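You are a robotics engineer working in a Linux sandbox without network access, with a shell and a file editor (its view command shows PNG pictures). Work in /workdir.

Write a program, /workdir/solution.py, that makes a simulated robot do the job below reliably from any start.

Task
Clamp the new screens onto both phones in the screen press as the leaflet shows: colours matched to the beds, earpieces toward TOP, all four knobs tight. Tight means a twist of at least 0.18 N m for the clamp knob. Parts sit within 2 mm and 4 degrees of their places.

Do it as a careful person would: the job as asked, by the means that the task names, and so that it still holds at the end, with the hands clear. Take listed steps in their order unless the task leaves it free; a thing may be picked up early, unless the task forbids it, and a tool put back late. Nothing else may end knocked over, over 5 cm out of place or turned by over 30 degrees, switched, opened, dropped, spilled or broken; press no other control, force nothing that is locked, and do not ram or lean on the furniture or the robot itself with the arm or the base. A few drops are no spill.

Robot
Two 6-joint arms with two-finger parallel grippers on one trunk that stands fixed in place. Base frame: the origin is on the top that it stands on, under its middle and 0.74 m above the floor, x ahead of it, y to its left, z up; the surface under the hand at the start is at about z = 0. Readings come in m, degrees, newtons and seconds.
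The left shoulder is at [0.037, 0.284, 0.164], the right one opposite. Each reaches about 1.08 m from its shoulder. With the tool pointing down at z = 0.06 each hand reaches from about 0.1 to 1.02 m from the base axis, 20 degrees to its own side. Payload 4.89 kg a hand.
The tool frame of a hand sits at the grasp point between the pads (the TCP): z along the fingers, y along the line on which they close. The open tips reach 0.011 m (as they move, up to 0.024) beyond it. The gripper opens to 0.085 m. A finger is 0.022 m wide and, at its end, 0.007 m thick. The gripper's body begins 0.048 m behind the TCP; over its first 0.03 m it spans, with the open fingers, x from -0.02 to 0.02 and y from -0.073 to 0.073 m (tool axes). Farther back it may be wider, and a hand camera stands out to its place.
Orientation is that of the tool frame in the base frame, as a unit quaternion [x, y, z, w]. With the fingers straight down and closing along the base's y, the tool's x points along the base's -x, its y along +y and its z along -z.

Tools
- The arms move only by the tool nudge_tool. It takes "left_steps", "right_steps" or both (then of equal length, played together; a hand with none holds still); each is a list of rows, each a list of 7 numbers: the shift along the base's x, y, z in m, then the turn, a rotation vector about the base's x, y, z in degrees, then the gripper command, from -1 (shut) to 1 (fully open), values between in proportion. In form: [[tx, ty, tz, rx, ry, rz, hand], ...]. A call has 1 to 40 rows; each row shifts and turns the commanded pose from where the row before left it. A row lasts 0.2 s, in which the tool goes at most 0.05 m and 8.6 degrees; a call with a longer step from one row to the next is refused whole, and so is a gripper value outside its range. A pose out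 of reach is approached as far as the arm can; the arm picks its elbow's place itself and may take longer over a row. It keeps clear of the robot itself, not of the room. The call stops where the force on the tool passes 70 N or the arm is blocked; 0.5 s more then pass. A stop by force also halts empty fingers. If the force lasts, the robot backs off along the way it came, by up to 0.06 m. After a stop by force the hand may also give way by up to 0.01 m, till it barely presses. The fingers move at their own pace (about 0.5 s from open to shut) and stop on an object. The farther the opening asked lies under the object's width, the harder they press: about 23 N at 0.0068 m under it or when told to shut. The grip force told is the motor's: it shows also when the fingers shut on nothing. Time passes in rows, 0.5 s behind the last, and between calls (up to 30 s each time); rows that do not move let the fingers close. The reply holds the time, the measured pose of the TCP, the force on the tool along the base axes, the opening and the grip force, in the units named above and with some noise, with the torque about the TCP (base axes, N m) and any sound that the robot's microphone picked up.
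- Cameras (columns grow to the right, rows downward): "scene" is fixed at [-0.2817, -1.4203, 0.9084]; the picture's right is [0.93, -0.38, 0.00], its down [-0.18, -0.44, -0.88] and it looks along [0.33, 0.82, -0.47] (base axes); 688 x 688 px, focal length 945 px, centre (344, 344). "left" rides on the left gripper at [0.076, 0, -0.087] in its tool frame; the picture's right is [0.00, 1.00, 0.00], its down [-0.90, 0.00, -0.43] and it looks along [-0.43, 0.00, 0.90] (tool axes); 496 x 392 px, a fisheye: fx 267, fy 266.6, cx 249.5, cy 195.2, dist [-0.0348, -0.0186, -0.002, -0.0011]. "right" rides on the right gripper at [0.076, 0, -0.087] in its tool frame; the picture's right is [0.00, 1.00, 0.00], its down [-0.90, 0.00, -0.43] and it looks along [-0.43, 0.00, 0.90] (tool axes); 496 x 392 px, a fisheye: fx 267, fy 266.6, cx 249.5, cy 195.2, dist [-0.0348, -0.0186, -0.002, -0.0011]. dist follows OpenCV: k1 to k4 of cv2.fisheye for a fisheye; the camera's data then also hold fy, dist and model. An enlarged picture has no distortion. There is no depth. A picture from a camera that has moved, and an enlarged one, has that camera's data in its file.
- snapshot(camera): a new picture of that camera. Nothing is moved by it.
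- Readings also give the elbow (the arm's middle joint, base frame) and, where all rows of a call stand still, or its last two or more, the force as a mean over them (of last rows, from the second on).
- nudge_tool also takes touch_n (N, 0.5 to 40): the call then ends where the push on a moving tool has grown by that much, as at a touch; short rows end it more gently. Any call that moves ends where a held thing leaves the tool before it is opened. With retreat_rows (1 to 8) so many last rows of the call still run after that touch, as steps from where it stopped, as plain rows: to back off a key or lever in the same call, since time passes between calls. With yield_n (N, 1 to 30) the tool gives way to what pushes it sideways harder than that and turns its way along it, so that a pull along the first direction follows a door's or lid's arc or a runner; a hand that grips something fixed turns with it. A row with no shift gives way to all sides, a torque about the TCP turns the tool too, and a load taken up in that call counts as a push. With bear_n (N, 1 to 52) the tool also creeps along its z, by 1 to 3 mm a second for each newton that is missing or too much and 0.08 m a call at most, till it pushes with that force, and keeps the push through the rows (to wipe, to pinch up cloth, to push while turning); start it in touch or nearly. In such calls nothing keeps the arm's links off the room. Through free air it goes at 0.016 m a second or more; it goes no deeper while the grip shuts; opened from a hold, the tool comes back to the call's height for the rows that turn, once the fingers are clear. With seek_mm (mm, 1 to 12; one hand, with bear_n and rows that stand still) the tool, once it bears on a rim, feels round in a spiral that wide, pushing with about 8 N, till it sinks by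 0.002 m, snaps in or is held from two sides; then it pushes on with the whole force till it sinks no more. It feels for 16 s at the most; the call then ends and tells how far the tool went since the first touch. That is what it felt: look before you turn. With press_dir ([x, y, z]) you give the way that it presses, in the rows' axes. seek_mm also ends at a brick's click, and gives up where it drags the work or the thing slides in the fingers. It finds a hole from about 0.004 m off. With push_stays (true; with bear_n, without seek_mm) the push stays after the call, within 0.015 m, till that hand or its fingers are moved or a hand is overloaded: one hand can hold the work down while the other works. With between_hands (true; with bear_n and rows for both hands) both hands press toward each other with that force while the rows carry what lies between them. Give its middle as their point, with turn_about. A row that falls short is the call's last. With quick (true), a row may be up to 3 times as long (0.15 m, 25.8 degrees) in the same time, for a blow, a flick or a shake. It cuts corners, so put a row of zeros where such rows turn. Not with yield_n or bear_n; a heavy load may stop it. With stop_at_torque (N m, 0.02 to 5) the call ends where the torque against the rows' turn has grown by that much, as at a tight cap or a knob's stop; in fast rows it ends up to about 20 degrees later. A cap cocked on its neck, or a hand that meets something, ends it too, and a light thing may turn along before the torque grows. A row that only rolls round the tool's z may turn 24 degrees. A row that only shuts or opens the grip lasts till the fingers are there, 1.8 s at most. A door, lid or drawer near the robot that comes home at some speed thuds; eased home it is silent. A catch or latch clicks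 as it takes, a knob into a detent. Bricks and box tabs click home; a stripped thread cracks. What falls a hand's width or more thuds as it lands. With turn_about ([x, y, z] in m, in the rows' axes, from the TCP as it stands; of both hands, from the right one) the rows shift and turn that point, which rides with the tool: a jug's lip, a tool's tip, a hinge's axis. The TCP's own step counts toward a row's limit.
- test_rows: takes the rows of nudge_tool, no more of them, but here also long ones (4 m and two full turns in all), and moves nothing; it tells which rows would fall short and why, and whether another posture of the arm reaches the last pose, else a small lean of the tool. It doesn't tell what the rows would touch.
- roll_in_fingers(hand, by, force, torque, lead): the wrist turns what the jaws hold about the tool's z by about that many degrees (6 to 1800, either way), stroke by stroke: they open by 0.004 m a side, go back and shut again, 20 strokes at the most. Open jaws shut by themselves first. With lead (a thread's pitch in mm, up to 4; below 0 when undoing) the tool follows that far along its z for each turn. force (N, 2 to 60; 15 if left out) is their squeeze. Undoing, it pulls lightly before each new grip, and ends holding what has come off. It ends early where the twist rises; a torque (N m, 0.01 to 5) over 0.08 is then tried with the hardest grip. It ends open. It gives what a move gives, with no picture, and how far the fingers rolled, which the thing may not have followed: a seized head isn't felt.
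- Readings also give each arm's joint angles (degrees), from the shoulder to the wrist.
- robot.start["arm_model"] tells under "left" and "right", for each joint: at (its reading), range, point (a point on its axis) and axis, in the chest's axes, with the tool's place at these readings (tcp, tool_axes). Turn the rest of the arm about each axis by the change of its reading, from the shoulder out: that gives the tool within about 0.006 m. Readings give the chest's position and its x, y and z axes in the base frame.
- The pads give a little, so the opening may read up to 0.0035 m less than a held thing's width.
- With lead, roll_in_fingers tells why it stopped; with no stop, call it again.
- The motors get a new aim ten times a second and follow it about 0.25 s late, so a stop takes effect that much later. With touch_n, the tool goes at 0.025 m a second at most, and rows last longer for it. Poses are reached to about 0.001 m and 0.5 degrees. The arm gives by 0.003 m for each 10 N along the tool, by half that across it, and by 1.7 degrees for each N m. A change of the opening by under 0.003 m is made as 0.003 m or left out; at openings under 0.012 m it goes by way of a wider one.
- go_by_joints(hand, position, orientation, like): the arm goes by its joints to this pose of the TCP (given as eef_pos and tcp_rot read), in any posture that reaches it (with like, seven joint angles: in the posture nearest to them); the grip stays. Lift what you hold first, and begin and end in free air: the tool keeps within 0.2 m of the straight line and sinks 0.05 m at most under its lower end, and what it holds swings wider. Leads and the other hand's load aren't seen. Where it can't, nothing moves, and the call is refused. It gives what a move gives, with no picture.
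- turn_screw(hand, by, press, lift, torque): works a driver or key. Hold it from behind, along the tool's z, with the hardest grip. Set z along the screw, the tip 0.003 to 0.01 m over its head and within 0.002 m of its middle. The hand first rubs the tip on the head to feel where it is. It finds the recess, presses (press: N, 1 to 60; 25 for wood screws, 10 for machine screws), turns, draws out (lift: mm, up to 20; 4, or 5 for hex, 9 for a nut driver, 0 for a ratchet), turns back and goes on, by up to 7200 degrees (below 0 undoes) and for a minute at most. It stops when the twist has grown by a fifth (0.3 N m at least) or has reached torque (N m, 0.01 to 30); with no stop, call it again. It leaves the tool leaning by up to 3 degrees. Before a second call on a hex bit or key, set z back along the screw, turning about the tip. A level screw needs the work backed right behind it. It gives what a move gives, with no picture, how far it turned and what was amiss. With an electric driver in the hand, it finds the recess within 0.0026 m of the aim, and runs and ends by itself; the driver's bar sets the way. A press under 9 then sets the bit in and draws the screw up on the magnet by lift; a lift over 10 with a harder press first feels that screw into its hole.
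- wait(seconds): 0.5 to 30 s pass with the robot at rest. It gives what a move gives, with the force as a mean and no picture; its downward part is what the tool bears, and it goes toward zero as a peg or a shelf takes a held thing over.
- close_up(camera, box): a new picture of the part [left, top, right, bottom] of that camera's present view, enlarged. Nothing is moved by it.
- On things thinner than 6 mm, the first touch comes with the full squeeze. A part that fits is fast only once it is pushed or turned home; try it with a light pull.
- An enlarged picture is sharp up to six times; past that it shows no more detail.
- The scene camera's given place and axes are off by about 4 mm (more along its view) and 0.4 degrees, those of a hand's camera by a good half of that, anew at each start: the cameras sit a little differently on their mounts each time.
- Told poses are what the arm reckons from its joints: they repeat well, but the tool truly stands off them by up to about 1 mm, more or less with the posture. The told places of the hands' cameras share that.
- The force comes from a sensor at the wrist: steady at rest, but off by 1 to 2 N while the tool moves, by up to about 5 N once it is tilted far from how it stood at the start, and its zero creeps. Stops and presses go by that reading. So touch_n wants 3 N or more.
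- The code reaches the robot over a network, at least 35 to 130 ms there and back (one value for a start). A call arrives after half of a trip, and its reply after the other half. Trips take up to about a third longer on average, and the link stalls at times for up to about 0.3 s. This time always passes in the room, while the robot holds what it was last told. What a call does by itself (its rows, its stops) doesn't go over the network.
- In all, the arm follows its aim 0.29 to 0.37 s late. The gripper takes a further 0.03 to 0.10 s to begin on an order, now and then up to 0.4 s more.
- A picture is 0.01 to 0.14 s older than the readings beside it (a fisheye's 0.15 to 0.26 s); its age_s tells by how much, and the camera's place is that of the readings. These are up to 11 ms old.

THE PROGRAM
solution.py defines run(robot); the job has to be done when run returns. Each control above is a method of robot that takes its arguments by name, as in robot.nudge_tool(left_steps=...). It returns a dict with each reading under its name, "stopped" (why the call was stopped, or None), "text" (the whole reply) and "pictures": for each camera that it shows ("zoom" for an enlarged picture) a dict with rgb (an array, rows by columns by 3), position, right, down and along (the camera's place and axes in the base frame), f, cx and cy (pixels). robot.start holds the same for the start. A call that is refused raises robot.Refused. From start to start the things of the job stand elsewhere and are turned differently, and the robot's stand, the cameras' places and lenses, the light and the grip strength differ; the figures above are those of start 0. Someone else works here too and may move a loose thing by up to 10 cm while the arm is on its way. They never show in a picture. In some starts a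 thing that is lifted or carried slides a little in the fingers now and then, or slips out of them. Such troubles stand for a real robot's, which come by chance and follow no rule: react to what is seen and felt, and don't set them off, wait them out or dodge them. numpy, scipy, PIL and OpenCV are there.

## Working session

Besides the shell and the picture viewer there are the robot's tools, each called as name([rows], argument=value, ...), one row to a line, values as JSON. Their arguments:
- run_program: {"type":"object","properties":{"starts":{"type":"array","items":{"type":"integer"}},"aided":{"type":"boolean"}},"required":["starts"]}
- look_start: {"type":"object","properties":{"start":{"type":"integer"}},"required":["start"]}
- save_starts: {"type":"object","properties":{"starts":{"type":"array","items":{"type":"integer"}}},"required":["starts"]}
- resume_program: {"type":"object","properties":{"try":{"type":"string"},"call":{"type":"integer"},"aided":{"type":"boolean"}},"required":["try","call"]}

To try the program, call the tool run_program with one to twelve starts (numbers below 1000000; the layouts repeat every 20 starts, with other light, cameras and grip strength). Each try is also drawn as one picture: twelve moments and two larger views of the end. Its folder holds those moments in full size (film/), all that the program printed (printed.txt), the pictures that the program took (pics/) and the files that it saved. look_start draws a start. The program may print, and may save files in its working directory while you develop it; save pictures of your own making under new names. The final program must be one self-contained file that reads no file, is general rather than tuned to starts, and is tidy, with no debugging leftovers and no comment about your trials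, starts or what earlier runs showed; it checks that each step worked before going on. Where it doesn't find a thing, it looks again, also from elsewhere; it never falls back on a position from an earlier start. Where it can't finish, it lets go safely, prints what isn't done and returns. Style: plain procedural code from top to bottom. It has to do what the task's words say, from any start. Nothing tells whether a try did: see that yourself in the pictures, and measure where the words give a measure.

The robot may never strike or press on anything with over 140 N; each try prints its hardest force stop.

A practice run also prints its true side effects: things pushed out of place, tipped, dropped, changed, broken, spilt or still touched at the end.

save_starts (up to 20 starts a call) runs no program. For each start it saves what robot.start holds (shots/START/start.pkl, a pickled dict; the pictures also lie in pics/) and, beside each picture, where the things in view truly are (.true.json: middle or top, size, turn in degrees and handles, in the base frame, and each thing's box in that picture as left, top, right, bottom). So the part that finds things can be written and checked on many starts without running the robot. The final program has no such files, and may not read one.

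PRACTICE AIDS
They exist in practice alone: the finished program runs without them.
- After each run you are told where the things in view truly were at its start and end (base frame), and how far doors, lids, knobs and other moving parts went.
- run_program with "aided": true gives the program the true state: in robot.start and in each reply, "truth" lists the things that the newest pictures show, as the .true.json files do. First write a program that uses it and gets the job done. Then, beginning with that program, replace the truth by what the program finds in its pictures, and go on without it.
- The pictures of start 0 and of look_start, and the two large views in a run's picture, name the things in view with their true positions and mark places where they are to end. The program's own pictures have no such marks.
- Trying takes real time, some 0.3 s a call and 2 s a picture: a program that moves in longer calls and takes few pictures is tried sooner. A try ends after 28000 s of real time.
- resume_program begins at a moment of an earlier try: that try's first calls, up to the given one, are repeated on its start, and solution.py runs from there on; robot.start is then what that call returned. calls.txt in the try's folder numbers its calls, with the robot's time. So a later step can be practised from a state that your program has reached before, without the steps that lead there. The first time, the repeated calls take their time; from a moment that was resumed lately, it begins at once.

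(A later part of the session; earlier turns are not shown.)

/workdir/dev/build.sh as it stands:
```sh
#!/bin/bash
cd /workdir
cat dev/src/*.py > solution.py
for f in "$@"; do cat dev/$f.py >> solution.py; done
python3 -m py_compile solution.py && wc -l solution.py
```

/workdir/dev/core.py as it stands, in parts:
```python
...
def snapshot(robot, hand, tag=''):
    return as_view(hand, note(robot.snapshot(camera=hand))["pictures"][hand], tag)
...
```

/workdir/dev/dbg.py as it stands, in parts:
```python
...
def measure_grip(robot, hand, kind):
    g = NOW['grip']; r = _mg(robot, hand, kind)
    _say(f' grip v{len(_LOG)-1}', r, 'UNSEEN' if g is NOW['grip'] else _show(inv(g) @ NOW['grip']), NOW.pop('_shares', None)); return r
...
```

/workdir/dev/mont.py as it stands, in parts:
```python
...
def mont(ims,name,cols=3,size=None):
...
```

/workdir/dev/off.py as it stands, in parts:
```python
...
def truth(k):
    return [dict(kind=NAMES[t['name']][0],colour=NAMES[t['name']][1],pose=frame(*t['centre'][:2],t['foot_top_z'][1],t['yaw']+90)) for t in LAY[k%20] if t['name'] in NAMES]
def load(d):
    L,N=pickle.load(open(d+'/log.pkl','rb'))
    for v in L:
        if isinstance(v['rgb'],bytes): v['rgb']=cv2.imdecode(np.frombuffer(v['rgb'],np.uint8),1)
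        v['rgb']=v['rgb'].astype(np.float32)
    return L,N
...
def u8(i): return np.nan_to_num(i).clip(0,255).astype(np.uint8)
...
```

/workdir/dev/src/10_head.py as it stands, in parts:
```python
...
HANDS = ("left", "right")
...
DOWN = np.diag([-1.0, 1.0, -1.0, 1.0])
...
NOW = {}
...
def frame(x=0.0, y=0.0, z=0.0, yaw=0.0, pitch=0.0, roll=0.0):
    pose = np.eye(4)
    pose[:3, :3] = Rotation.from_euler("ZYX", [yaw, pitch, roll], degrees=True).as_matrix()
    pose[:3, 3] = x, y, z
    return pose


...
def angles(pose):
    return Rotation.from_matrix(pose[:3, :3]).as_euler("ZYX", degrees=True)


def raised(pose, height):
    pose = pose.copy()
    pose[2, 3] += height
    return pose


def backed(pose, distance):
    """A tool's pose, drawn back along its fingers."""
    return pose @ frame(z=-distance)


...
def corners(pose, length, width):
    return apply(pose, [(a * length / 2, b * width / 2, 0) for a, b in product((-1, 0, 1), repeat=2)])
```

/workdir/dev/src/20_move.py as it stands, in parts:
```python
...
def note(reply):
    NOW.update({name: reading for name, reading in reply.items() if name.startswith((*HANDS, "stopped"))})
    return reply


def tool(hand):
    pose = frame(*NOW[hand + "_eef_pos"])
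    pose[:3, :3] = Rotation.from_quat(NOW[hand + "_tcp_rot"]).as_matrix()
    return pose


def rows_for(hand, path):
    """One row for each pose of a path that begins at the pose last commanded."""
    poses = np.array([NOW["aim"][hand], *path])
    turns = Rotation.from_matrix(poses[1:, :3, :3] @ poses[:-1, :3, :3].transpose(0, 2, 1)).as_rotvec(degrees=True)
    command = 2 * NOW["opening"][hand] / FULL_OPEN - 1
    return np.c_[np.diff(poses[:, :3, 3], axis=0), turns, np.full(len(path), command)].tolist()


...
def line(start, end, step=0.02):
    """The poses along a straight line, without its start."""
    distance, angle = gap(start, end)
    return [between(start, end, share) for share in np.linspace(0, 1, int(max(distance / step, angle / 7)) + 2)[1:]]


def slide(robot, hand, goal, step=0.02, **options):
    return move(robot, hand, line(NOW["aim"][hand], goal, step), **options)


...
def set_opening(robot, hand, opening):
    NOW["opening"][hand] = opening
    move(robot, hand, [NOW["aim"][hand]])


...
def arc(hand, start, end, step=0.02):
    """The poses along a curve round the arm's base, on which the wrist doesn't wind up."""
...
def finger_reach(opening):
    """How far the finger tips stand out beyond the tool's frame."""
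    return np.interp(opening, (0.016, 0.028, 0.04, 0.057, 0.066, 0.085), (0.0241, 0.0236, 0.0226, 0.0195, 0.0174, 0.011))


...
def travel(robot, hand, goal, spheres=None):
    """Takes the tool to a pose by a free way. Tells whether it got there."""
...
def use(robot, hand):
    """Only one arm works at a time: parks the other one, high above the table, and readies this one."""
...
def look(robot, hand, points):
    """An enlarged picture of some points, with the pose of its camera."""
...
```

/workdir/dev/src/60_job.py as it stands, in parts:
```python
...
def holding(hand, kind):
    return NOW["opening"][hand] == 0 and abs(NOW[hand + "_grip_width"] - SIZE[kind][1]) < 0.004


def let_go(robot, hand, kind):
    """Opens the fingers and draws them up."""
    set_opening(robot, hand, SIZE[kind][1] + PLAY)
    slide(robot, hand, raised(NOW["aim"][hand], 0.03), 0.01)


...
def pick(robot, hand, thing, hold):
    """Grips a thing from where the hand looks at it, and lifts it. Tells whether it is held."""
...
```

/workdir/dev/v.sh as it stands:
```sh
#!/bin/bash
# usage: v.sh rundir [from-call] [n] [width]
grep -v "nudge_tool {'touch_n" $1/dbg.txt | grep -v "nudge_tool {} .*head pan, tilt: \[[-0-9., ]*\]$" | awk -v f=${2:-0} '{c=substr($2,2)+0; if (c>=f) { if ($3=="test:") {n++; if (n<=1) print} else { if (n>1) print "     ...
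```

```bash
cd /workdir; python3 - <<'EOF'
import pickle,numpy as np
s=pickle.load(open('shots/0/start.pkl','rb'))
print(s['arm_model']['right']['range'], [k for k in s['arm_model']['right']], list(s['arm_model']))
exec(open('dev/off.py').read())
R=pickle.load(open('dev/rooms.pkl','rb'))
for k in range(20):
    out=[]
    for t in truth(k):
        p=t['pose'][:2,3]
        r=min(norm(p-(0.06,0.42)),norm(p-(0.06,-0.42)))
        if r<0.25: out.append(f"{t['kind']}({p[0]:.2f},{p[1]:.2f},y{angles(t['pose'])[0]:.0f}) r={r:.3f}")
    print(k,R[k][0][:2,3].round(2),'; '.join(out))
EOF
```

```text
[[-170.0, 170.0], [-95.0, 112.0], [0.0, 0.0], [2.0, 164.0], [-66.0, 273.0], [-170.0, 170.0], [-175.0, 175.0]] ['at', 'range', 'point', 'axis', 'slides', 'tcp', 'tool_axes'] ['left', 'right']
0 [0.37 0.14] body(0.21,0.33,y-4) r=0.176; screen(0.22,0.42,y-4) r=0.159
1 [0.37 0.14] body(0.21,0.28,y7) r=0.202; screen(0.20,0.37,y7) r=0.147; bar(0.24,0.56,y-62) r=0.222
2 [0.37 0.04] screen(0.22,0.29,y-6) r=0.208; knob(0.25,0.38,y-75) r=0.191; knob(0.27,-0.32,y-159) r=0.228
3 [ 0.27 -0.02] screen(0.19,0.24,y-8) r=0.220; screen(0.08,-0.26,y-10) r=0.163; plate(0.23,-0.29,y-10) r=0.219; bar(0.28,-0.46,y93) r=0.227; knob(0.28,0.49,y-61) r=0.237; knob(0.22,-0.42,y-82) r=0.164
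4 [0.32 0.08] body(0.23,0.24,y6) r=0.248; screen(0.22,0.33,y6) r=0.185; bar(0.21,-0.31,y-11) r=0.186; knob(0.23,0.44,y73) r=0.173
5 [0.32 0.09] screen(0.22,0.32,y12) r=0.184; knob(0.23,0.47,y-17) r=0.181
6 [0.37 0.14] screen(0.26,0.37,y8) r=0.208; bar(0.18,0.52,y2) r=0.158; knob(0.17,-0.26,y16) r=0.198
7 [0.37 0.03] body(0.17,0.22,y-3) r=0.223; screen(0.17,0.31,y-3) r=0.155; knob(0.23,0.40,y-61) r=0.174
8 [0.37 0.14] body(0.23,0.30,y-6) r=0.208; screen(0.24,0.39,y-6) r=0.182; knob(0.26,0.53,y175) r=0.225
9 [ 0.32 -0.02] screen(0.14,0.20,y15) r=0.228; bar(0.29,0.37,y174) r=0.232; screen(0.19,-0.24,y-1) r=0.217; bar(0.24,-0.38,y1) r=0.181; knob(0.27,0.45,y-138) r=0.216
10 [0.37 0.13] body(0.27,0.30,y-1) r=0.236; screen(0.27,0.39,y-1) r=0.209; bar(0.16,0.54,y-151) r=0.157
11 [0.37 0.14] body(0.23,0.30,y6) r=0.205; screen(0.22,0.39,y6) r=0.162
12 [0.22 0.04] body(0.13,0.20,y8) r=0.235; screen(0.12,0.28,y8) r=0.149; plate(0.28,0.31,y8) r=0.243; bar(0.26,0.53,y-62) r=0.223; screen(0.14,-0.23,y6) r=0.205; bar(0.22,-0.47,y-171) r=0.166; knob(0.14,0.52,y100) r=0.128; knob(-0.00,-0.25,y-67) r=0.180
13 [0.37 0.13] screen(0.29,0.41,y-2) r=0.235; knob(0.17,0.47,y-112) r=0.125
14 [0.37 0.14] body(0.23,0.29,y-2) r=0.215; screen(0.24,0.38,y-2) r=0.180
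15 [0.37 0.14] body(0.23,0.30,y7) r=0.210; screen(0.23,0.39,y7) r=0.167
16 [0.37 0.13] body(0.27,0.33,y-13) r=0.225; screen(0.29,0.41,y-13) r=0.226; knob(0.19,-0.34,y-43) r=0.157
17 [0.37 0.14] body(0.22,0.30,y6) r=0.196; screen(0.21,0.39,y6) r=0.150; bar(0.28,-0.32,y-40) r=0.243
18 [0.32 0.08] body(0.22,0.27,y-5) r=0.214; screen(0.22,0.36,y-5) r=0.173; knob(0.23,-0.30,y29) r=0.210
19 [ 0.36 -0.06] body(0.23,-0.28,y13) r=0.215; screen(0.25,-0.37,y13) r=0.193; knob(0.14,0.31,y-34) r=0.135
```

```bash
cd /workdir; cat runs/*/dbg.txt runs/*/printed.txt 2>/dev/null | grep -o "(row [0-9]*: [^;]*;" | sed 's/(row [0-9]*: //' | sort | uniq -c; cat dev/exp1.py | head -40; grep -c . runs/019_start103/calls.txt; sed -n 190,200p runs/019_start103/calls.txt | cut -c1-200
```

```text
      7 the arm would meet the other arm;
    218 the arm would meet the robot's body;

def _run(robot):
    NOW.update(_pickle.load(open('/workdir/runs/015_start100/log.pkl', 'rb'))[1])
    note(robot.start)
    hand = 'right'
    use(robot, hand)
    def knobyaw(knob):
        r = note(robot.snapshot(camera=hand))
        k = min((t for t in r['truth'] if 'knob' in t['name']), key=lambda t: norm(np.array(t['centre'][:2]) - knob['pose'][:2, 3]))
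        return k['yaw'], k['centre'][2]
    def tz():
        return round(np.mean([note(robot.wait(seconds=0.5))[hand + '_ft_torque'][2] for _ in range(4)]), 3)
    for knob, torques in zip(NOW['placed'][-4:], ((0.38,) * 9, (0.38,) * 3)):
        yaw = to_polar(hand, knob["pose"] @ DOWN)[0] + 45
        gripped = frame(*knob["pose"][:2, 3], 0.067, yaw) @ frame(z=finger_reach(0.028) - KNOB_RIM) @ DOWN
        set_opening(robot, hand, 0.04)
        travel(robot, hand, raised(gripped, 0.04)); settle(robot, hand, raised(gripped, 0.02)); slide(robot, hand, gripped, 0.004, touch_n=5)
        _say('KNOB', knobyaw(knob), tz())
        for t in torques:
            r = note(robot.roll_in_fingers(hand=hand, by=360, force=15, torque=t, lead=1.0))
            NOW['aim'][hand] = tool(hand)
            _say('  ->', t, knobyaw(knob), _show(tool(hand) @ DOWN))
        set_opening(robot, hand, 0)
        tq = []
        for i in range(14):
            r = note(robot.r.nudge_tool(**{hand + '_steps': rows_for(hand, [NOW['aim'][hand] @ frame(yaw=2)])})); NOW['aim'][hand] = NOW['aim'][hand] @ frame(yaw=2)
            tq.append((r[hand + '_ft_torque'][2], knobyaw(knob)[0]))
        _say(tq)
        let_go(robot, hand, 'knob')
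    use(robot, None)
613
190 341.5 s test_rows
191 343.9 s nudge_tool
192 344.0 s close_up
193 344.4 s test_rows
194 348.8 s nudge_tool
195 352.5 s nudge_tool
196 356.2 s nudge_tool
197 356.4 s test_rows
198 356.6 s test_rows
199 356.8 s test_rows
200 356.9 s test_rows
```

```bash
cd /workdir; cat > dev/exp2.py <<'EOF'

def _run(robot):
    N = _pickle.load(open('/workdir/runs/019_start103/log.pkl', 'rb'))[1]
    NOW.update({k: v for k, v in N.items() if not k.startswith('_')})
    note(robot.start)
    NOW.update(aim={h: tool(h) for h in HANDS}, working='left', opening={h: NOW[h + '_grip_width'] for h in HANDS})
    NOW['opening']['left'] = 0.085
    def test(hand, goal):
        path = arc(hand, NOW['aim'][hand], backed(goal, 0.09), 0.06) + line(backed(goal, 0.09), goal, 0.03)
        t = robot.r.test_rows(**{hand + '_steps': rows_for(hand, path)})['text']
        if 'every row' in t: return '   ok'
        s = t.split('short by ')[1].split(' m')[0]
        return ('B' if "robot's body" in t else 'A' if 'other arm' in t else '?') + f'{float(s)*1000:4.0f}'
    def grid(hand, yaw, lean, xs, ys):
        print(hand, 'yaw', yaw, 'lean', lean, 'opening', NOW['opening'][hand], 'ys', ys)
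        for x in xs:
            print(f'{x:5.2f}', *[test(hand, frame(x, y, 0.01, yaw, lean) @ frame(z=0.0195) @ DOWN) for y in ys])
    xs = (0.04, 0.08, 0.12, 0.16, 0.2); ys = (-0.14, -0.18, -0.22, -0.24, -0.26, -0.28, -0.31)
    grid('left', -10, 0, xs, ys)
    grid('left', -10, 30, xs[1:3], ys)
    grid('left', -100, 0, xs[1:3], ys)
    set_opening(robot, 'left', 0.04)
    grid('left', -10, 0, xs[1:3], ys)
    set_opening(robot, 'left', 0.069)
    grid('left', -10, 0, xs[1:3], ys)
    use(robot, 'right')
    print(NOW['right_joint angles'])
    grid('right', -10, 30, xs[1:4], ys)
    grid('right', -10, 45, xs[1:4], ys)
    g = frame(0.3, -0.3, 0.15, 0) @ DOWN
    slide(robot, 'right', g)
    q = NOW['right_joint angles']; print(q)
    like = [q[0], q[1], 0, q[3] - 15, q[4] - 180, -90, q[6] - 180 * np.sign(q[6])]
    try:
        r = note(robot.go_by_joints(hand='right', position=list(g[:3, 3]), orientation=list(Rotation.from_matrix(g[:3, :3]).as_quat()), like=like))
        print(r['text'])
    except robot.Refused as e:
        print('refused', e); return
    NOW['aim']['right'] = tool('right')
    for lean in (0, 15, 30):
        grid('right', -10, lean, xs[1:4], ys)
EOF
dev/build.sh dbg exp2
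```

```text
1197 solution.py
```

resume_program(try="019_start103", call=196, aided=true)

```text
start 103: the program ran to its end; ended at 395 s after 204 calls; force stops 0; side effects: none; picture: runs/020_start103/film.png
truly, at the start (base frame, m): white phone body middle [0.177, 0.155, 0.015], turned -98.0 degrees; white phone screen middle [0.19, 0.242, 0.012], turned -98.0 degrees; rubber pad middle [0.332, 0.133, 0.013], turned -98.0 degrees; pressure plate middle [0.344, 0.22, 0.014], turned -98.0 degrees; clamp bar middle [0.484, 0.367, 0.005], turned -18.0 degrees; black phone body middle [0.096, -0.172, 0.015], turned -100.0 degrees; black phone screen middle [0.08, -0.258, 0.012], turned -100.0 degrees; rubber pad middle [0.25, -0.2, 0.013], turned -100.0 degrees; pressure plate middle [0.234, -0.287, 0.014], turned -100.0 degrees; clamp bar middle [0.283, -0.462, 0.005], turned 3.0 degrees; clamp knob middle [0.354, 0.379, 0.01], turned 54.0 degrees; clamp knob middle [0.285, 0.494, 0.01], turned -151.0 degrees; clamp knob middle [0.224, -0.421, 0.01], turned -172.0 degrees; clamp knob middle [0.386, -0.359, 0.01], turned -64.0 degrees; press leaflet middle [0.545, 0.001, 0.133], turned -91.0 degrees; red phone middle [0.296, -0.73, 0.029], turned -90.0 degrees
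truly, at the end (base frame, m): white phone body middle [0.268, 0.031, 0.02], turned -90.0 degrees; white phone screen middle [0.268, 0.031, 0.025], turned -90.0 degrees; rubber pad middle [0.332, 0.133, 0.013], turned -98.0 degrees; pressure plate middle [0.344, 0.22, 0.014], turned -98.0 degrees; clamp bar middle [0.484, 0.367, 0.005], turned -18.0 degrees; black phone body middle [0.268, -0.061, 0.02], turned -90.0 degrees; black phone screen middle [0.08, -0.258, 0.012], turned -100.0 degrees; rubber pad middle [0.25, -0.2, 0.013], turned -100.0 degrees; pressure plate middle [0.234, -0.287, 0.014], turned -100.0 degrees; clamp bar middle [0.283, -0.462, 0.005], turned 3.0 degrees; clamp knob middle [0.354, 0.379, 0.01], turned 54.0 degrees; clamp knob middle [0.285, 0.494, 0.01], turned -151.0 degrees; clamp knob middle [0.224, -0.421, 0.01], turned -172.0 degrees; clamp knob middle [0.386, -0.359, 0.01], turned -64.0 degrees; ribbed screen rest middle [0.165, -0.229, 0.006], turned -100.0 degrees; press leaflet middle [0.545, 0.001, 0.133], turned -91.0 degrees
s (-0.14, -0.18, -0.22, -0.24, -0.26, -0.28, -0.31)
 0.08    ok    ok    ok    ok    ok    ok A  30
 0.12    ok    ok    ok    ok    ok    ok A   5
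left yaw -10 lean 0 opening 0.04 ys (-0.14, -0.18, -0.22, -0.24, -0.26, -0.28, -0.31)
 0.08    ok    ok    ok    ok    ok A  18 A  48
 0.12    ok    ok    ok    ok    ok B  21 A  17
left yaw -10 lean 0 opening 0.069 ys (-0.14, -0.18, -0.22, -0.24, -0.26, -0.28, -0.31)
 0.08    ok    ok    ok    ok B  11 A  22 A  56
 0.12    ok    ok    ok    ok    ok A  11 A  25
[35.0, 0.2, 0.0, 89.8, 89.8, 90.0, 0.1]
right yaw -10 lean 30 opening 0.0688 ys (-0.14, -0.18, -0.22, -0.24, -0.26, -0.28, -0.31)
 0.08    ok    ok B  23 B   7 B  20 B  27 B  24
 0.12    ok    ok    ok B  26 B   8 B  20 B   7
 0.16    ok    ok    ok    ok B  18 B  18 B  13
right yaw -10 lean 45 opening 0.0688 ys (-0.14, -0.18, -0.22, -0.24, -0.26, -0.28, -0.31)
 0.08    ok    ok B   4 B  18 B  11 B  20 B   6
 0.12    ok    ok    ok    ok B   7 B  20 B   8
 0.16    ok    ok    ok    ok    ok    ok    ok
[-3.0, -34.1, 0.0, 142.4, 108.0, 90.2, -3.2]
clock: 388.5
left_eef_pos: [0.0801, 0.1177, 0.6994]
left_tcp_rot: [0.5, 0.866, -0.001, 0.0]
left_ft_force: [0.7, 0.4, 0.3]
left_ft_torque: [-0.06, 0.12, 0.0]
left_grip_width: 0.0692
left_grip_force: 0.0
left_joint angles: [59.9, -0.1, 0.0, 26.0, 26.1, 89.9, -0.1]
left_elbow: [0.0539, 0.417, 0.5891]
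right_eef_pos: [0.2996, -0.3, 0.1497]
right_tcp_rot: [-0.002, 1.0, -0.001, -0.002]
right_ft_force: [0.0, 0.7, 0.1]
right_ft_torque: [-0.08, 0.02, 0.01]
right_grip_width: 0.0688
right_grip_force: 0.0
right_joint angles: [-3.3, -34.2, 0.0, 142.5, 108.2, 90.2, -3.4]
right_elbow: [-0.1778, -0.399, 0.5161]
chest position: [-0.0, -0.0, 0.1639]
chest axes: [[1.0, 0.0, 0.0], [0.0, 1.0, 0.0], [0.0, 0.0, 1.0]]
head pan, tilt: [-1.6, 67.0]
right yaw -10 lean 0 opening 0.0688 ys (-0.14, -0.18, -0.22, -0.24, -0.26, -0.28, -0.31)
 0.08    ok B   8 B  18 B  36 B  45 B  16 B  31
 0.12    ok    ok B  14 B  31 B  13 B  33 B   8
 0.16    ok    ok B   4 B  14 B  40 B   9 B   5
right yaw -10 lean 15 opening 0.0688 ys (-0.14, -0.18, -0.22, -0.24, -0.26, -0.28, -0.31)
 0.08    ok    ok B  13 B  12 B  35 B  47 B  39
 0.12    ok    ok B  20 B  22 B  40 B   3 B  32
 0.16    ok    ok    ok B  21 B  20 B   8 B  25
right yaw -10 lean 30 opening 0.0688 ys (-0.14, -0.18, -0.22, -0.24, -0.26, -0.28, -0.31)
 0.08    ok    ok B  23 B  18 B  11 B  24 B   4
 0.12    ok    ok    ok B  28 B  10 B  20 B  15
 0.16    ok    ok    ok    ok B  21 B  20 B  14
```

```bash
cd /workdir; head -16 runs/020_start103/printed.txt
```

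```text
left yaw -10 lean 0 opening 0.085 ys (-0.14, -0.18, -0.22, -0.24, -0.26, -0.28, -0.31)
 0.04 B  14    ok    ok    ok A  15 A   3 A  40
 0.08    ok    ok    ok    ok B  17 A  33 A   9
 0.12    ok    ok    ok    ok B  13 A   8 A  32
 0.16    ok    ok    ok    ok    ok    ok B  17
 0.20    ok    ok    ok    ok    ok    ok    ok
left yaw -10 lean 30 opening 0.085 ys (-0.14, -0.18, -0.22, -0.24, -0.26, -0.28, -0.31)
 0.08    ok    ok    ok    ok B   8 B   6 A   9
 0.12    ok    ok    ok    ok    ok B  20 B  18
left yaw -100 lean 0 opening 0.085 ys (-0.14, -0.18, -0.22, -0.24, -0.26, -0.28, -0.31)
 0.08    ok    ok    ok    ok    ok    ok A  30
 0.12    ok    ok    ok    ok    ok    ok A   5
left yaw -10 lean 0 opening 0.04 ys (-0.14, -0.18, -0.22, -0.24, -0.26, -0.28, -0.31)
 0.08    ok    ok    ok    ok    ok A  18 A  48
 0.12    ok    ok    ok    ok    ok B  21 A  17
left yaw -10 lean 0 opening 0.069 ys (-0.14, -0.18, -0.22, -0.24, -0.26, -0.28, -0.31)
```

```bash
cd /workdir; cat > dev/s1.py <<'EOF'
from off import *
ims=[]
for d,idx in (('019_start112',(182,181,123,82,57)),('019_start106',(67,103)),('019_start103',(60,61)),('019_start101',(42,43,44))):
    L,N=load('runs/'+d)
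    for i in idx:
        im=u8(L[i]['rgb']).copy(); cv2.putText(im,f'{d[-3:]} v{i}',(5,25),0,0.9,(255,0,255),2); ims.append(im)
mont(ims,'s1',4,1600)
EOF
python3 dev/s1.py
```

```text
(no output)
```

View /workdir/pics/s1.png

```text
read_image /workdir/pics/s1.png failed: ret.returncode=1, ret.stderr=b'convert: the picture is 6400x4800 pixels; each side may be at most 4096\n'
```

```bash
cd /workdir; cat dev/mont.py; sed -i "s/4,1600/4,400/" dev/s1.py; python3 dev/s1.py
```

```text
import cv2,numpy as np
def mont(ims,name,cols=3,size=None):
    if size: ims=[cv2.resize(i,(size,int(size*i.shape[0]/i.shape[1])),interpolation=cv2.INTER_AREA) for i in ims]
    ims=[cv2.cvtColor(i,cv2.COLOR_GRAY2RGB) if i.ndim==2 else i for i in ims]
    H=max(i.shape[0] for i in ims); W=max(i.shape[1] for i in ims)
    rows=(len(ims)+cols-1)//cols
    o=np.zeros((rows*H,cols*W,3),np.uint8)
    for k,i in enumerate(ims): o[k//cols*H:k//cols*H+i.shape[0],k%cols*W:k%cols*W+i.shape[1]]=i
    cv2.imwrite('/workdir/pics/'+name+'.png',o[...,::-1])
```

View /workdir/pics/s1.png

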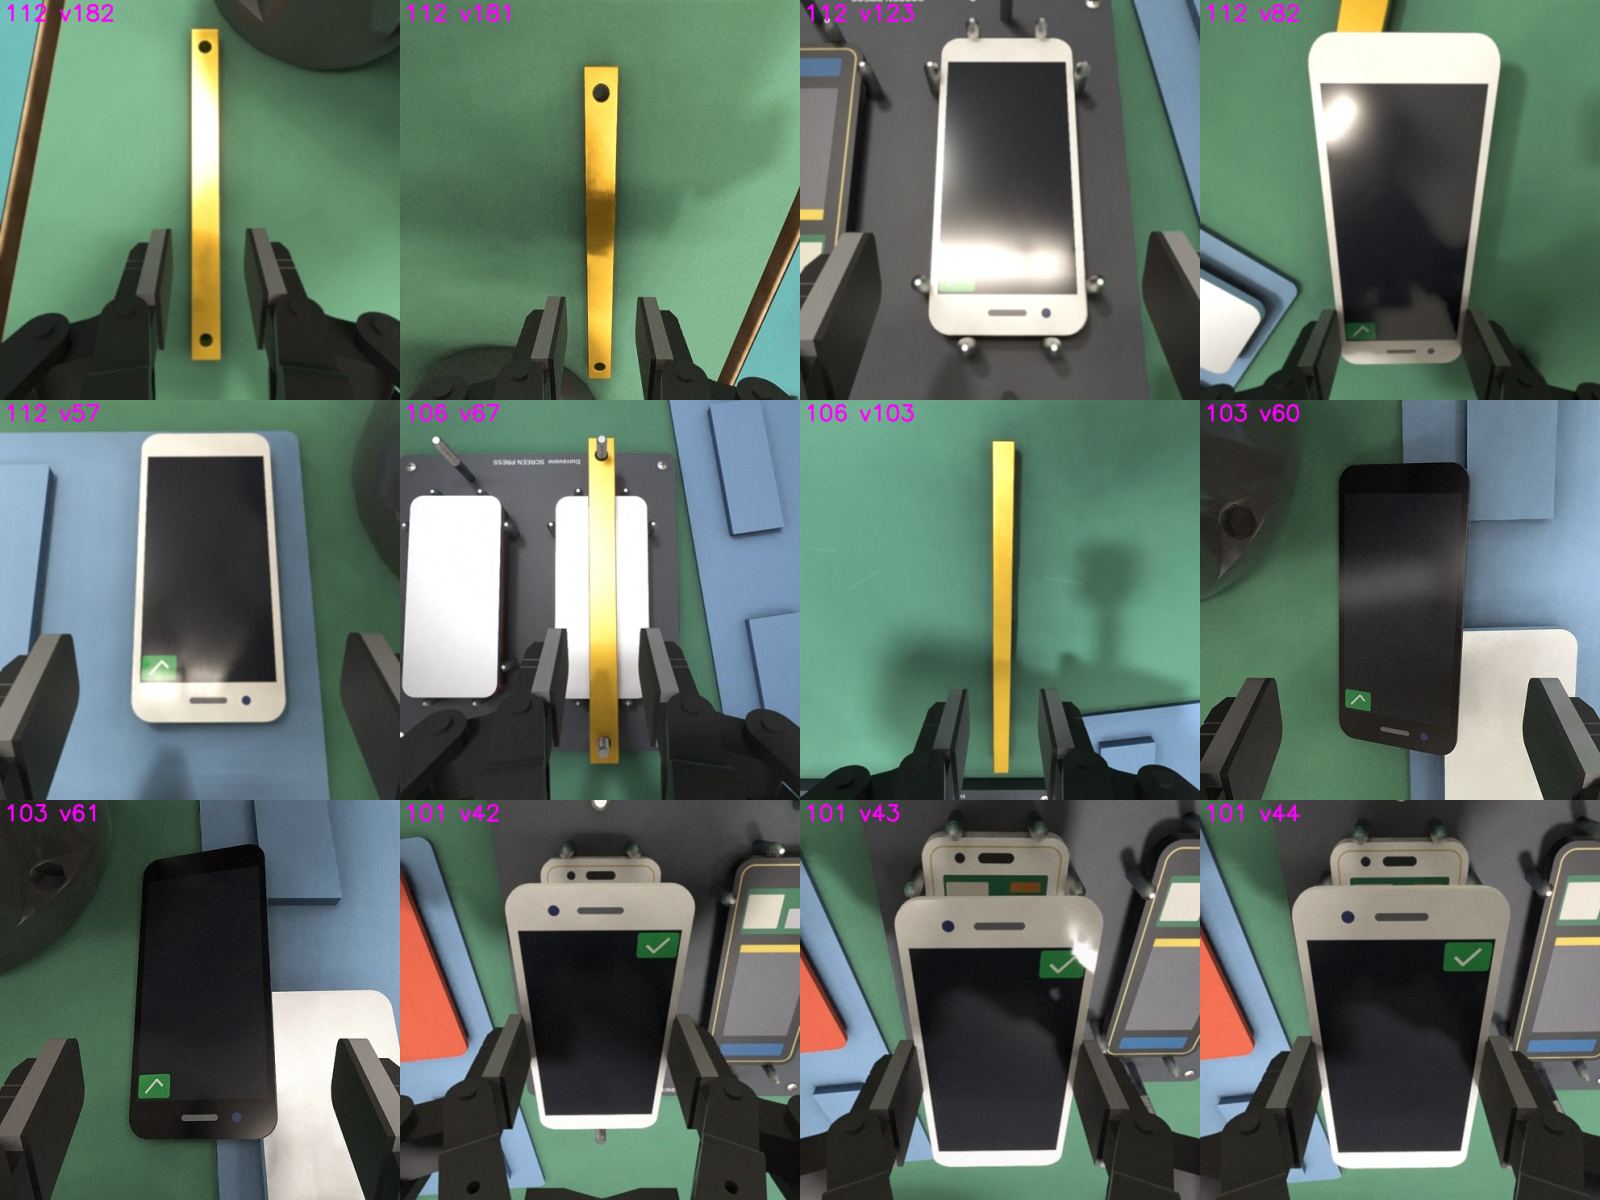

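```bash
cd /workdir; cat > dev/s2.py <<'EOF'
from off import *
L,N=load('runs/019_start106')
for t in L[103]['truth']: print(t)
ims=[]
L,N=load('runs/019_start101')
for i in (71,72,73,74,75,77):
    ims.append(u8(L[i]['rgb']))
mont(ims,'s1',3,400)
EOF
python3 dev/s2.py; grep -n "#59[5-9] \|#60[0-2] " runs/019_start106/dbg.txt | cut -c1-200
```

```text
{'name': 'white phone body', 'centre': [0.368, 0.181, 0.02], 'size': [0.057, 0.124, 0.008], 'yaw': -90.0, 'tilt': 0, 'foot_top_z': [0.016, 0.024]}
{'name': 'white phone screen', 'centre': [0.368, 0.181, 0.025], 'size': [0.057, 0.124, 0.003], 'yaw': -90.0, 'tilt': 0, 'foot_top_z': [0.024, 0.027]}
{'name': 'rubber pad', 'centre': [0.368, 0.181, 0.028], 'size': [0.057, 0.124, 0.004], 'yaw': -90.0, 'tilt': 0, 'foot_top_z': [0.026, 0.03]}
{'name': 'pressure plate', 'centre': [0.368, 0.181, 0.033], 'size': [0.057, 0.124, 0.006], 'yaw': -90.0, 'tilt': 0, 'foot_top_z': [0.03, 0.036]}
{'name': 'clamp bar', 'centre': [0.369, 0.181, 0.041], 'size': [0.016, 0.19, 0.01], 'yaw': -90.0, 'tilt': 0, 'foot_top_z': [0.036, 0.046]}
{'name': 'black phone body', 'centre': [0.368, 0.089, 0.02], 'size': [0.057, 0.124, 0.008], 'yaw': -90.0, 'tilt': 0, 'foot_top_z': [0.016, 0.024]}
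{'name': 'black phone screen', 'centre': [0.368, 0.089, 0.025], 'size': [0.057, 0.124, 0.003], 'yaw': -90.0, 'tilt': 0, 'foot_top_z': [0.024, 0.027]}
{'name': 'rubber pad', 'centre': [0.368, 0.089, 0.028], 'size': [0.057, 0.124, 0.004], 'yaw': -90.0, 'tilt': 0, 'foot_top_z': [0.026, 0.03]}
{'name': 'pressure plate', 'centre': [0.368, 0.089, 0.033], 'size': [0.057, 0.124, 0.006], 'yaw': -90.0, 'tilt': 0, 'foot_top_z': [0.03, 0.036]}
{'name': 'clamp bar', 'centre': [0.151, 0.193, 0.008], 'size': [0.016, 0.19, 0.01], 'yaw': -90.0, 'tilt': 90, 'foot_top_z': [0.0, 0.016]}
{'name': 'clamp knob', 'centre': [0.351, 0.61, 0.01], 'size': [0.028, 0.028, 0.02], 'yaw': -153.0, 'tilt': 0, 'foot_top_z': [0.0, 0.021]}
{'name': 'clamp knob', 'centre': [0.464, 0.513, 0.01], 'size': [0.028, 0.028, 0.02], 'yaw': 125.0, 'tilt': 0, 'foot_top_z': [0.0, 0.021]}
{'name': 'clamp knob', 'centre': [0.337, -0.357, 0.01], 'size': [0.028, 0.028, 0.02], 'yaw': -26.0, 'tilt': 0, 'foot_top_z': [0.0, 0.021]}
{'name': 'clamp knob', 'centre': [0.174, -0.259, 0.01], 'size': [0.028, 0.028, 0.02], 'yaw': -74.0, 'tilt': 0, 'foot_top_z': [0.0, 0.021]}
{'name': 'ribbed screen rest', 'centre': [0.346, 0.338, 0.006], 'size': [0.176, 0.296, 0.011], 'yaw': -82.0, 'tilt': 0, 'foot_top_z': [0.0, 0.011]}
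{'name': 'ribbed screen rest', 'centre': [0.314, -0.091, 0.006], 'size': [0.176, 0.296, 0.011], 'yaw': -94.0, 'tilt': 0, 'foot_top_z': [0.0, 0.011]}
167: 923.6 #600     nudge_tool {'touch_n': 5} [0.1501, 0.1746, 0.0271] 0.0281 [0.6, -0.8, 1.2] 
168: 926.8 #602     nudge_tool {} [0.151, 0.1746, 0.0616] 0.0 [0.7, -0.8, 0.0] stopped in row 7 (left hand): the held thing left the tool; the commanded pose is now the measured one
169: 926.8 #602  pick False 0.0
170: 926.8 #602 FAILED
```

View /workdir/pics/s1.png

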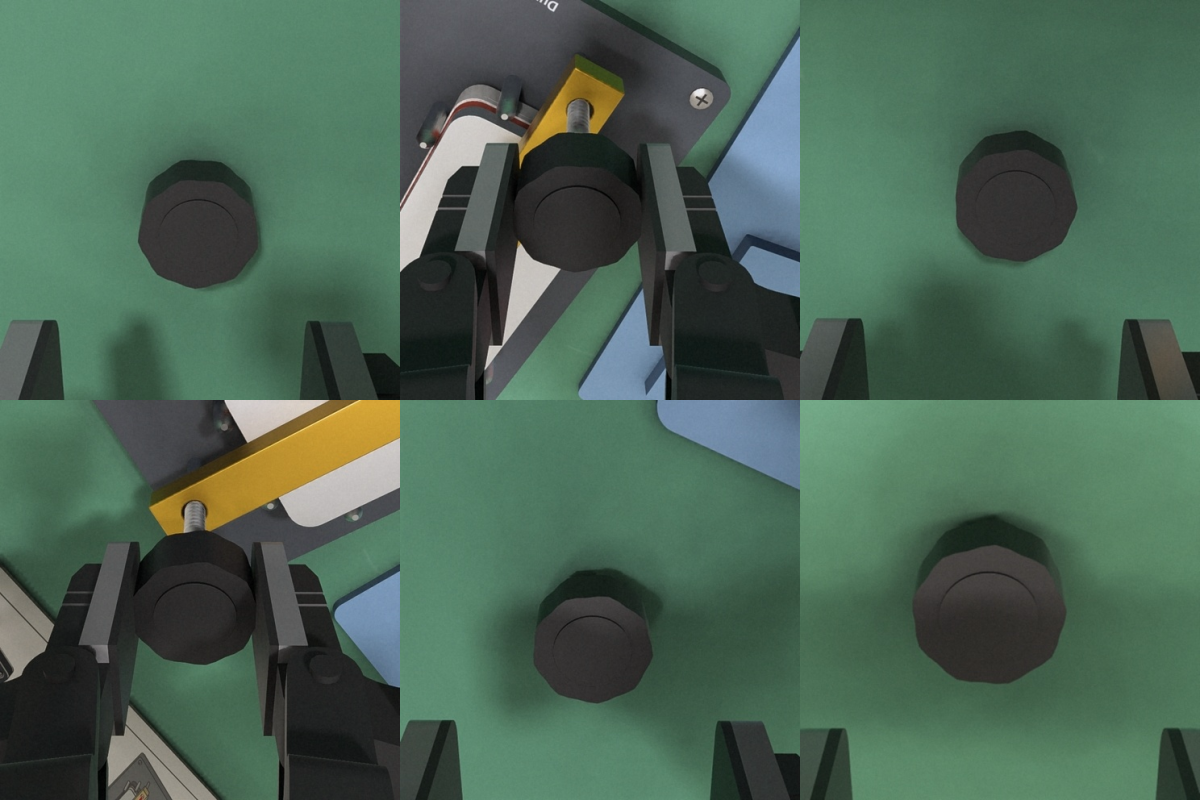

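```bash
cd /workdir; cat > dev/exp3.py <<'EOF'

def _run(robot):
    N = _pickle.load(open('/workdir/runs/019_start106/log.pkl', 'rb'))[1]
    NOW.update({k: v for k, v in N.items() if not k.startswith('_')})
    note(robot.start)
    NOW.update(aim={h: tool(h) for h in HANDS}, working='left', opening=dict.fromkeys(HANDS, 0.085), loose=[], placed=[])
    hand = 'right'
    use(robot, hand)
    def true(name, near):
        t = min((t for t in robot.snapshot(camera='scene')['truth'] if name in t['name']), key=lambda t: norm(np.array(t['centre'][:2]) - near))
        return t
    spots = [np.array([0.337, -0.357]), np.array([0.5, -0.42])]
    at = spots[0]
    set_opening(robot, hand, 0.04)
    drops = 0
    for i in range(40):
        t = true('knob', at) if i == 0 or lost else dict(centre=[*at, 0.01], tilt=0)
        if i and lost: print(i, 'LOST', t)
        if t['tilt'] > 5:
            for yaw in (0, 90, 180):
                if travel(robot, hand, frame(*t['centre'][:2], 0.1, yaw - 60) @ DOWN): look(robot, hand, corners(frame(*t['centre'][:2], 0.02), 0.06, 0.06))
            drops += 1
            if drops == 2: break
            t = true('knob', np.array([0.174, -0.259]))
        pose = frame(*t['centre'][:2], t['centre'][2] + 0.01)
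        hold = frame(z=-0.015 + finger_reach(0.028)) @ DOWN
        thing = dict(kind='knob', colour=None, pose=pose)
        travel(robot, hand, backed(pose @ hold, 0.04))
        lost = True; at = np.array(t['centre'][:2])
        if not pick(robot, hand, thing, hold):
            print(i, 'pick failed'); continue
        to = frame(*spots[(i + 1) % 2], 0.02)
        ok = travel(robot, hand, raised(to, 0.05) @ hold)
        at = tool(hand)[:2, 3]
        if not holding(hand, 'knob'):
            print(i, 'lost in carry', at); set_opening(robot, hand, 0.04); continue
        measure_grip(robot, hand, 'knob')
        slide(robot, hand, raised(to, 0.01) @ hold)
        slide(robot, hand, raised(to, -0.003) @ hold, 0.002, touch_n=4)
        let_go(robot, hand, 'knob')
        lost = False
EOF
dev/build.sh dbg exp3
```

```text
1197 solution.py
```

resume_program(try="019_start106", call=115, aided=true)

```text
start 106: the program ran to its end; ended at 814 s after 432 calls; force stops 0; side effects: none; picture: runs/021_start106/film.png
truly, at the start (base frame, m): white phone body middle [0.274, 0.284, 0.015], turned -82.0 degrees; white phone screen middle [0.262, 0.371, 0.012], turned -82.0 degrees; rubber pad middle [0.429, 0.306, 0.013], turned -82.0 degrees; pressure plate middle [0.417, 0.393, 0.014], turned -82.0 degrees; clamp bar middle [0.185, 0.517, 0.005], turned -88.0 degrees; black phone body middle [0.24, -0.042, 0.015], turned -94.0 degrees; black phone screen middle [0.233, -0.129, 0.012], turned -94.0 degrees; rubber pad middle [0.395, -0.053, 0.013], turned -94.0 degrees; pressure plate middle [0.389, -0.141, 0.014], turned -94.0 degrees; clamp bar middle [0.381, -0.249, 0.005], turned -90.0 degrees; clamp knob middle [0.351, 0.61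, 0.01], turned -153.0 degrees; clamp knob middle [0.464, 0.513, 0.01], turned 125.0 degrees; clamp knob middle [0.337, -0.357, 0.01], turned -26.0 degrees; clamp knob middle [0.174, -0.259, 0.01], turned -74.0 degrees; press leaflet middle [0.651, 0.212, 0.133], turned -90.0 degrees; ribbed screen rest middle [0.346, 0.338, 0.006], turned -82.0 degrees
truly, at the end (base frame, m): white phone body middle [0.274, 0.284, 0.015], turned -82.0 degrees; white phone screen middle [0.262, 0.371, 0.012], turned -82.0 degrees; rubber pad middle [0.429, 0.306, 0.013], turned -82.0 degrees; pressure plate middle [0.417, 0.393, 0.014], turned -82.0 degrees; clamp bar middle [0.185, 0.517, 0.005], turned -88.0 degrees; black phone body middle [0.24, -0.042, 0.015], turned -94.0 degrees; black phone screen middle [0.233, -0.129, 0.012], turned -94.0 degrees; rubber pad middle [0.395, -0.053, 0.013], turned -94.0 degrees; pressure plate middle [0.389, -0.141, 0.014], turned -94.0 degrees; clamp bar middle [0.381, -0.249, 0.005], turned -90.0 degrees; clamp knob middle [0.351, 0.61, 0.01], turned -153.0 degrees; clamp knob middle [0.464, 0.513, 0.01], turned 125.0 degrees; clamp knob middle [0.364, -0.358, 0.014], turned 179.0 degrees; clamp knob middle [0.174, -0.259, 0.01], turned -74.0 degrees; ribbed screen rest middle [0.314, -0.091, 0.006], turned -94.0 degrees; small plug middle [0.253, -0.535, 0.004], turned -90.0 degrees
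, 'yaw': -74.0, 'tilt': 0, 'foot_top_z': [0.0, 0.021]}
24 pick failed
25 LOST {'name': 'clamp knob', 'centre': [0.174, -0.259, 0.01], 'size': [0.028, 0.028, 0.02], 'yaw': -74.0, 'tilt': 0, 'foot_top_z': [0.0, 0.021]}
25 pick failed
26 LOST {'name': 'clamp knob', 'centre': [0.174, -0.259, 0.01], 'size': [0.028, 0.028, 0.02], 'yaw': -74.0, 'tilt': 0, 'foot_top_z': [0.0, 0.021]}
26 pick failed
27 LOST {'name': 'clamp knob', 'centre': [0.174, -0.259, 0.01], 'size': [0.028, 0.028, 0.02], 'yaw': -74.0, 'tilt': 0, 'foot_top_z': [0.0, 0.021]}
27 pick failed
28 LOST {'name': 'clamp knob', 'centre': [0.174, -0.259, 0.01], 'size': [0.028, 0.028, 0.02], 'yaw': -74.0, 'tilt': 0, 'foot_top_z': [0.0, 0.021]}
28 pick failed
29 LOST {'name': 'clamp knob', 'centre': [0.174, -0.259, 0.01], 'size': [0.028, 0.028, 0.02], 'yaw': -74.0, 'tilt': 0, 'foot_top_z': [0.0, 0.021]}
29 pick failed
30 LOST {'name': 'clamp knob', 'centre': [0.174, -0.259, 0.01], 'size': [0.028, 0.028, 0.02], 'yaw': -74.0, 'tilt': 0, 'foot_top_z': [0.0, 0.021]}
30 pick failed
31 LOST {'name': 'clamp knob', 'centre': [0.174, -0.259, 0.01], 'size': [0.028, 0.028, 0.02], 'yaw': -74.0, 'tilt': 0, 'foot_top_z': [0.0, 0.021]}
31 pick failed
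32 LOST {'name': 'clamp knob', 'centre': [0.174, -0.259, 0.01], 'size': [0.028, 0.028, 0.02], 'yaw': -74.0, 'tilt': 0, 'foot_top_z': [0.0, 0.021]}
32 pick failed
33 LOST {'name': 'clamp knob', 'centre': [0.174, -0.259, 0.01], 'size': [0.028, 0.028, 0.02], 'yaw': -74.0, 'tilt': 0, 'foot_top_z': [0.0, 0.021]}
33 pick failed
34 LOST {'name': 'clamp knob', 'centre': [0.174, -0.259, 0.01], 'size': [0.028, 0.028, 0.02], 'yaw': -74.0, 'tilt': 0, 'foot_top_z': [0.0, 0.021]}
34 pick failed
35 LOST {'name': 'clamp knob', 'centre': [0.174, -0.259, 0.01], 'size': [0.028, 0.028, 0.02], 'yaw': -74.0, 'tilt': 0, 'foot_top_z': [0.0, 0.021]}
35 pick failed
36 LOST {'name': 'clamp knob', 'centre': [0.174, -0.259, 0.01], 'size': [0.028, 0.028, 0.02], 'yaw': -74.0, 'tilt': 0, 'foot_top_z': [0.0, 0.021]}
36 pick failed
37 LOST {'name': 'clamp knob', 'centre': [0.174, -0.259, 0.01], 'size': [0.028, 0.028, 0.02], 'yaw': -74.0, 'tilt': 0, 'foot_top_z': [0.0, 0.021]}
37 pick failed
38 LOST {'name': 'clamp knob', 'centre': [0.174, -0.259, 0.01], 'size': [0.028, 0.028, 0.02], 'yaw': -74.0, 'tilt': 0, 'foot_top_z': [0.0, 0.021]}
38 pick failed
39 LOST {'name': 'clamp knob', 'centre': [0.174, -0.259, 0.01], 'size': [0.028, 0.028, 0.02], 'yaw': -74.0, 'tilt': 0, 'foot_top_z': [0.0, 0.021]}
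39 pick failed
```

```bash
cd /workdir; head -8 runs/021_start106/printed.txt | cut -c1-200; dev/v.sh runs/021_start106 0 60 200; cat > dev/s2.py <<'EOF'
from off import *
L,N=load('runs/021_start106')
print(len(L),[l['tag'] for l in L])
mont([u8(l['rgb']) for l in L if l['tag']=='_run'],'s1',3,400)
EOF
python3 dev/s2.py
```

```text
22 pick failed
23 LOST {'name': 'clamp knob', 'centre': [0.355, -0.355, 0.014], 'size': [0.028, 0.028, 0.02], 'yaw': -127.0, 'tilt': 84, 'foot_top_z': [-0.002, 0.03]}
23 pick failed
24 LOST {'name': 'clamp knob', 'centre': [0.174, -0.259, 0.01], 'size': [0.028, 0.028, 0.02], 'yaw': -74.0, 'tilt': 0, 'foot_top_z': [0.0, 0.021]}
24 pick failed
25 LOST {'name': 'clamp knob', 'centre': [0.174, -0.259, 0.01], 'size': [0.028, 0.028, 0.02], 'yaw': -74.0, 'tilt': 0, 'foot_top_z': [0.0, 0.021]}
25 pick failed
26 LOST {'name': 'clamp knob', 'centre': [0.174, -0.259, 0.01], 'size': [0.028, 0.028, 0.02], 'yaw': -74.0, 'tilt': 0, 'foot_top_z': [0.0, 0.021]}
 242.1 #15  pick True 0.0281
 245.6 #18  grip v0 True [0.6 0.1 0.1 0.0 -0.0 0.0] [1.0]
 261.9 #28  pick True 0.0281
 265.4 #31  grip v1 True [1.3 0.6 0.2 0.0 -0.0 0.0] [1.0]
 281.7 #41  pick True 0.0281
 285.2 #44  grip v2 True [1.0 0.2 0.3 -0.0 -0.0 0.0] [1.0]
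 301.4 #54  pick True 0.0281
 304.9 #57  grip v3 True [1.4 0.4 0.5 0.0 -0.0 0.0] [1.0]
 322.3 #68  pick True 0.0281
 325.8 #71  grip v4 True [0.5 0.1 0.1 0.0 -0.0 0.0] [1.0]
 347.1 #85  pick True 0.0281
 350.6 #88  grip v5 True [1.0 0.6 0.6 0.0 -0.0 0.0] [1.0]
 366.8 #98  pick True 0.0281
 370.3 #101  grip v6 True [-0.1 0.3 0.2 0.0 -0.0 0.0] [1.0]
 391.5 #115  pick True 0.0281
 395.0 #118  grip v7 True [-0.3 0.9 0.2 0.0 -0.0 0.0] [1.0]
 411.3 #128  pick True 0.0275
 414.9 #131  grip v8 True [-1.0 0.3 -0.4 0.0 -0.0 0.0] [1.0]
 435.1 #144  pick True 0.0273
 438.6 #147  grip v9 True [-0.9 0.3 -0.3 0.0 -0.0 0.0] [0.98]
 456.4 #158  pick True 0.0273
 459.9 #161  grip v10 True [-1.3 0.6 -0.2 0.0 -0.0 0.0] [1.0]
 481.2 #175  pick True 0.0273
 484.7 #178  grip v11 True [-0.8 0.3 -0.1 0.0 -0.0 0.0] [1.0]
 505.9 #192  pick True 0.0273
 509.4 #195  grip v12 True [-0.8 0.4 -0.1 0.0 -0.0 0.0] [0.98]
 530.7 #209  pick True 0.0273
 534.2 #212  grip v13 True [-1.1 0.5 -0.6 0.0 -0.0 0.0] [1.0]
 555.5 #226  pick True 0.0273
 559.0 #229  grip v14 True [-1.3 0.7 -0.2 0.0 -0.0 0.0] [0.98]
 580.2 #243  pick True 0.0273
 583.8 #246  grip v15 True UNSEEN [0.36]
 604.0 #260  pick True 0.0273
 607.5 #263  grip v16 True [-1.6 0.5 -0.3 0.0 -0.0 0.0] [0.98]
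 628.8 #277  pick True 0.0267
 632.3 #280  grip v17 True [-1.7 1.0 -0.0 0.0 -0.0 0.0] [0.98]
 648.6 #290  pick True 0.0267
 652.1 #293  grip v18 True [-2.4 0.3 -0.8 0.0 0.0 0.0] [0.98]
 673.3 #307  pick True 0.0267
 676.9 #310  grip v19 True [-2.6 0.4 -0.8 0.0 -0.0 0.0] [0.98]
 698.2 #324  pick True 0.0273
 701.7 #327  grip v20 True [-2.8 0.2 -0.7 0.0 0.0 0.0] [0.95]
 723.0 #341  pick True 0.0273
 726.5 #344  grip v21 True [-2.7 0.3 -0.8 0.0 -0.0 0.0] [1.0]
 742.3 #354     nudge_tool {} [0.337, -0.3566, 0.0638] 0.0 [0.3, 0.4, -0.7] stopped in row 7 (right hand): the held thing left the tool; the commanded pose is now the measured one | 
 742.3 #354  pick False 0.0
 754.5 #365  travel failed right [174.0 -259.0 68.6 0.0 0.0 0.0] at [354.9 -355.2 99.4 119.9 -0.2 -0.0]
 759.0 #366  settle failed [-49.3 -26.2 -12.9 -32.8 0.0 0.0]
 761.3 #368  pick False 0.04
 761.3 #369  travel failed right [174.0 -259.0 68.6 0.0 0.0 0.0] at [223.4 -285.2 66.5 32.8 -0.0 0.1]
 762.5 #370  settle failed [-49.4 -26.2 -12.9 -32.8 -0.0 -0.1]
 764.6 #372  pick False 0.04
 764.6 #373  travel failed right [174.0 -259.0 68.6 0.0 0.0 0.0] at [223.4 -285.2 66.5 32.8 -0.0 0.1]
 765.8 #374  settle failed [-49.4 -26.2 -12.9 -32.8 -0.0 -0.1]
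 767.9 #376  pick False 0.04
 767.9 #377  travel failed right [174.0 -259.0 68.6 0.0 0.0 0.0] at [223.4 -285.2 66.5 32.8 -0.0 0.1]
 769.1 #378  settle failed [-49.4 -26.2 -12.9 -32.8 -0.0 -0.1]
 771.3 #380  pick False 0.04
 771.3 #381  travel failed right [174.0 -259.0 68.6 0.0 0.0 0.0] at [223.4 -285.2 66.5 32.8 -0.0 0.1]
 772.4 #382  settle failed [-49.4 -26.2 -12.9 -32.8 -0.0 -0.1]
25 ['measure_grip', 'measure_grip', 'measure_grip', 'measure_grip', 'measure_grip', 'measure_grip', 'measure_grip', 'measure_grip', 'measure_grip', 'measure_grip', 'measure_grip', 'measure_grip', 'measure_grip', 'measure_grip', 'measure_grip', 'measure_grip', 'measure_grip', 'measure_grip', 'measure_grip', 'measure_grip', 'measure_grip', 'measure_grip', '_run', '_run', '_run']
```

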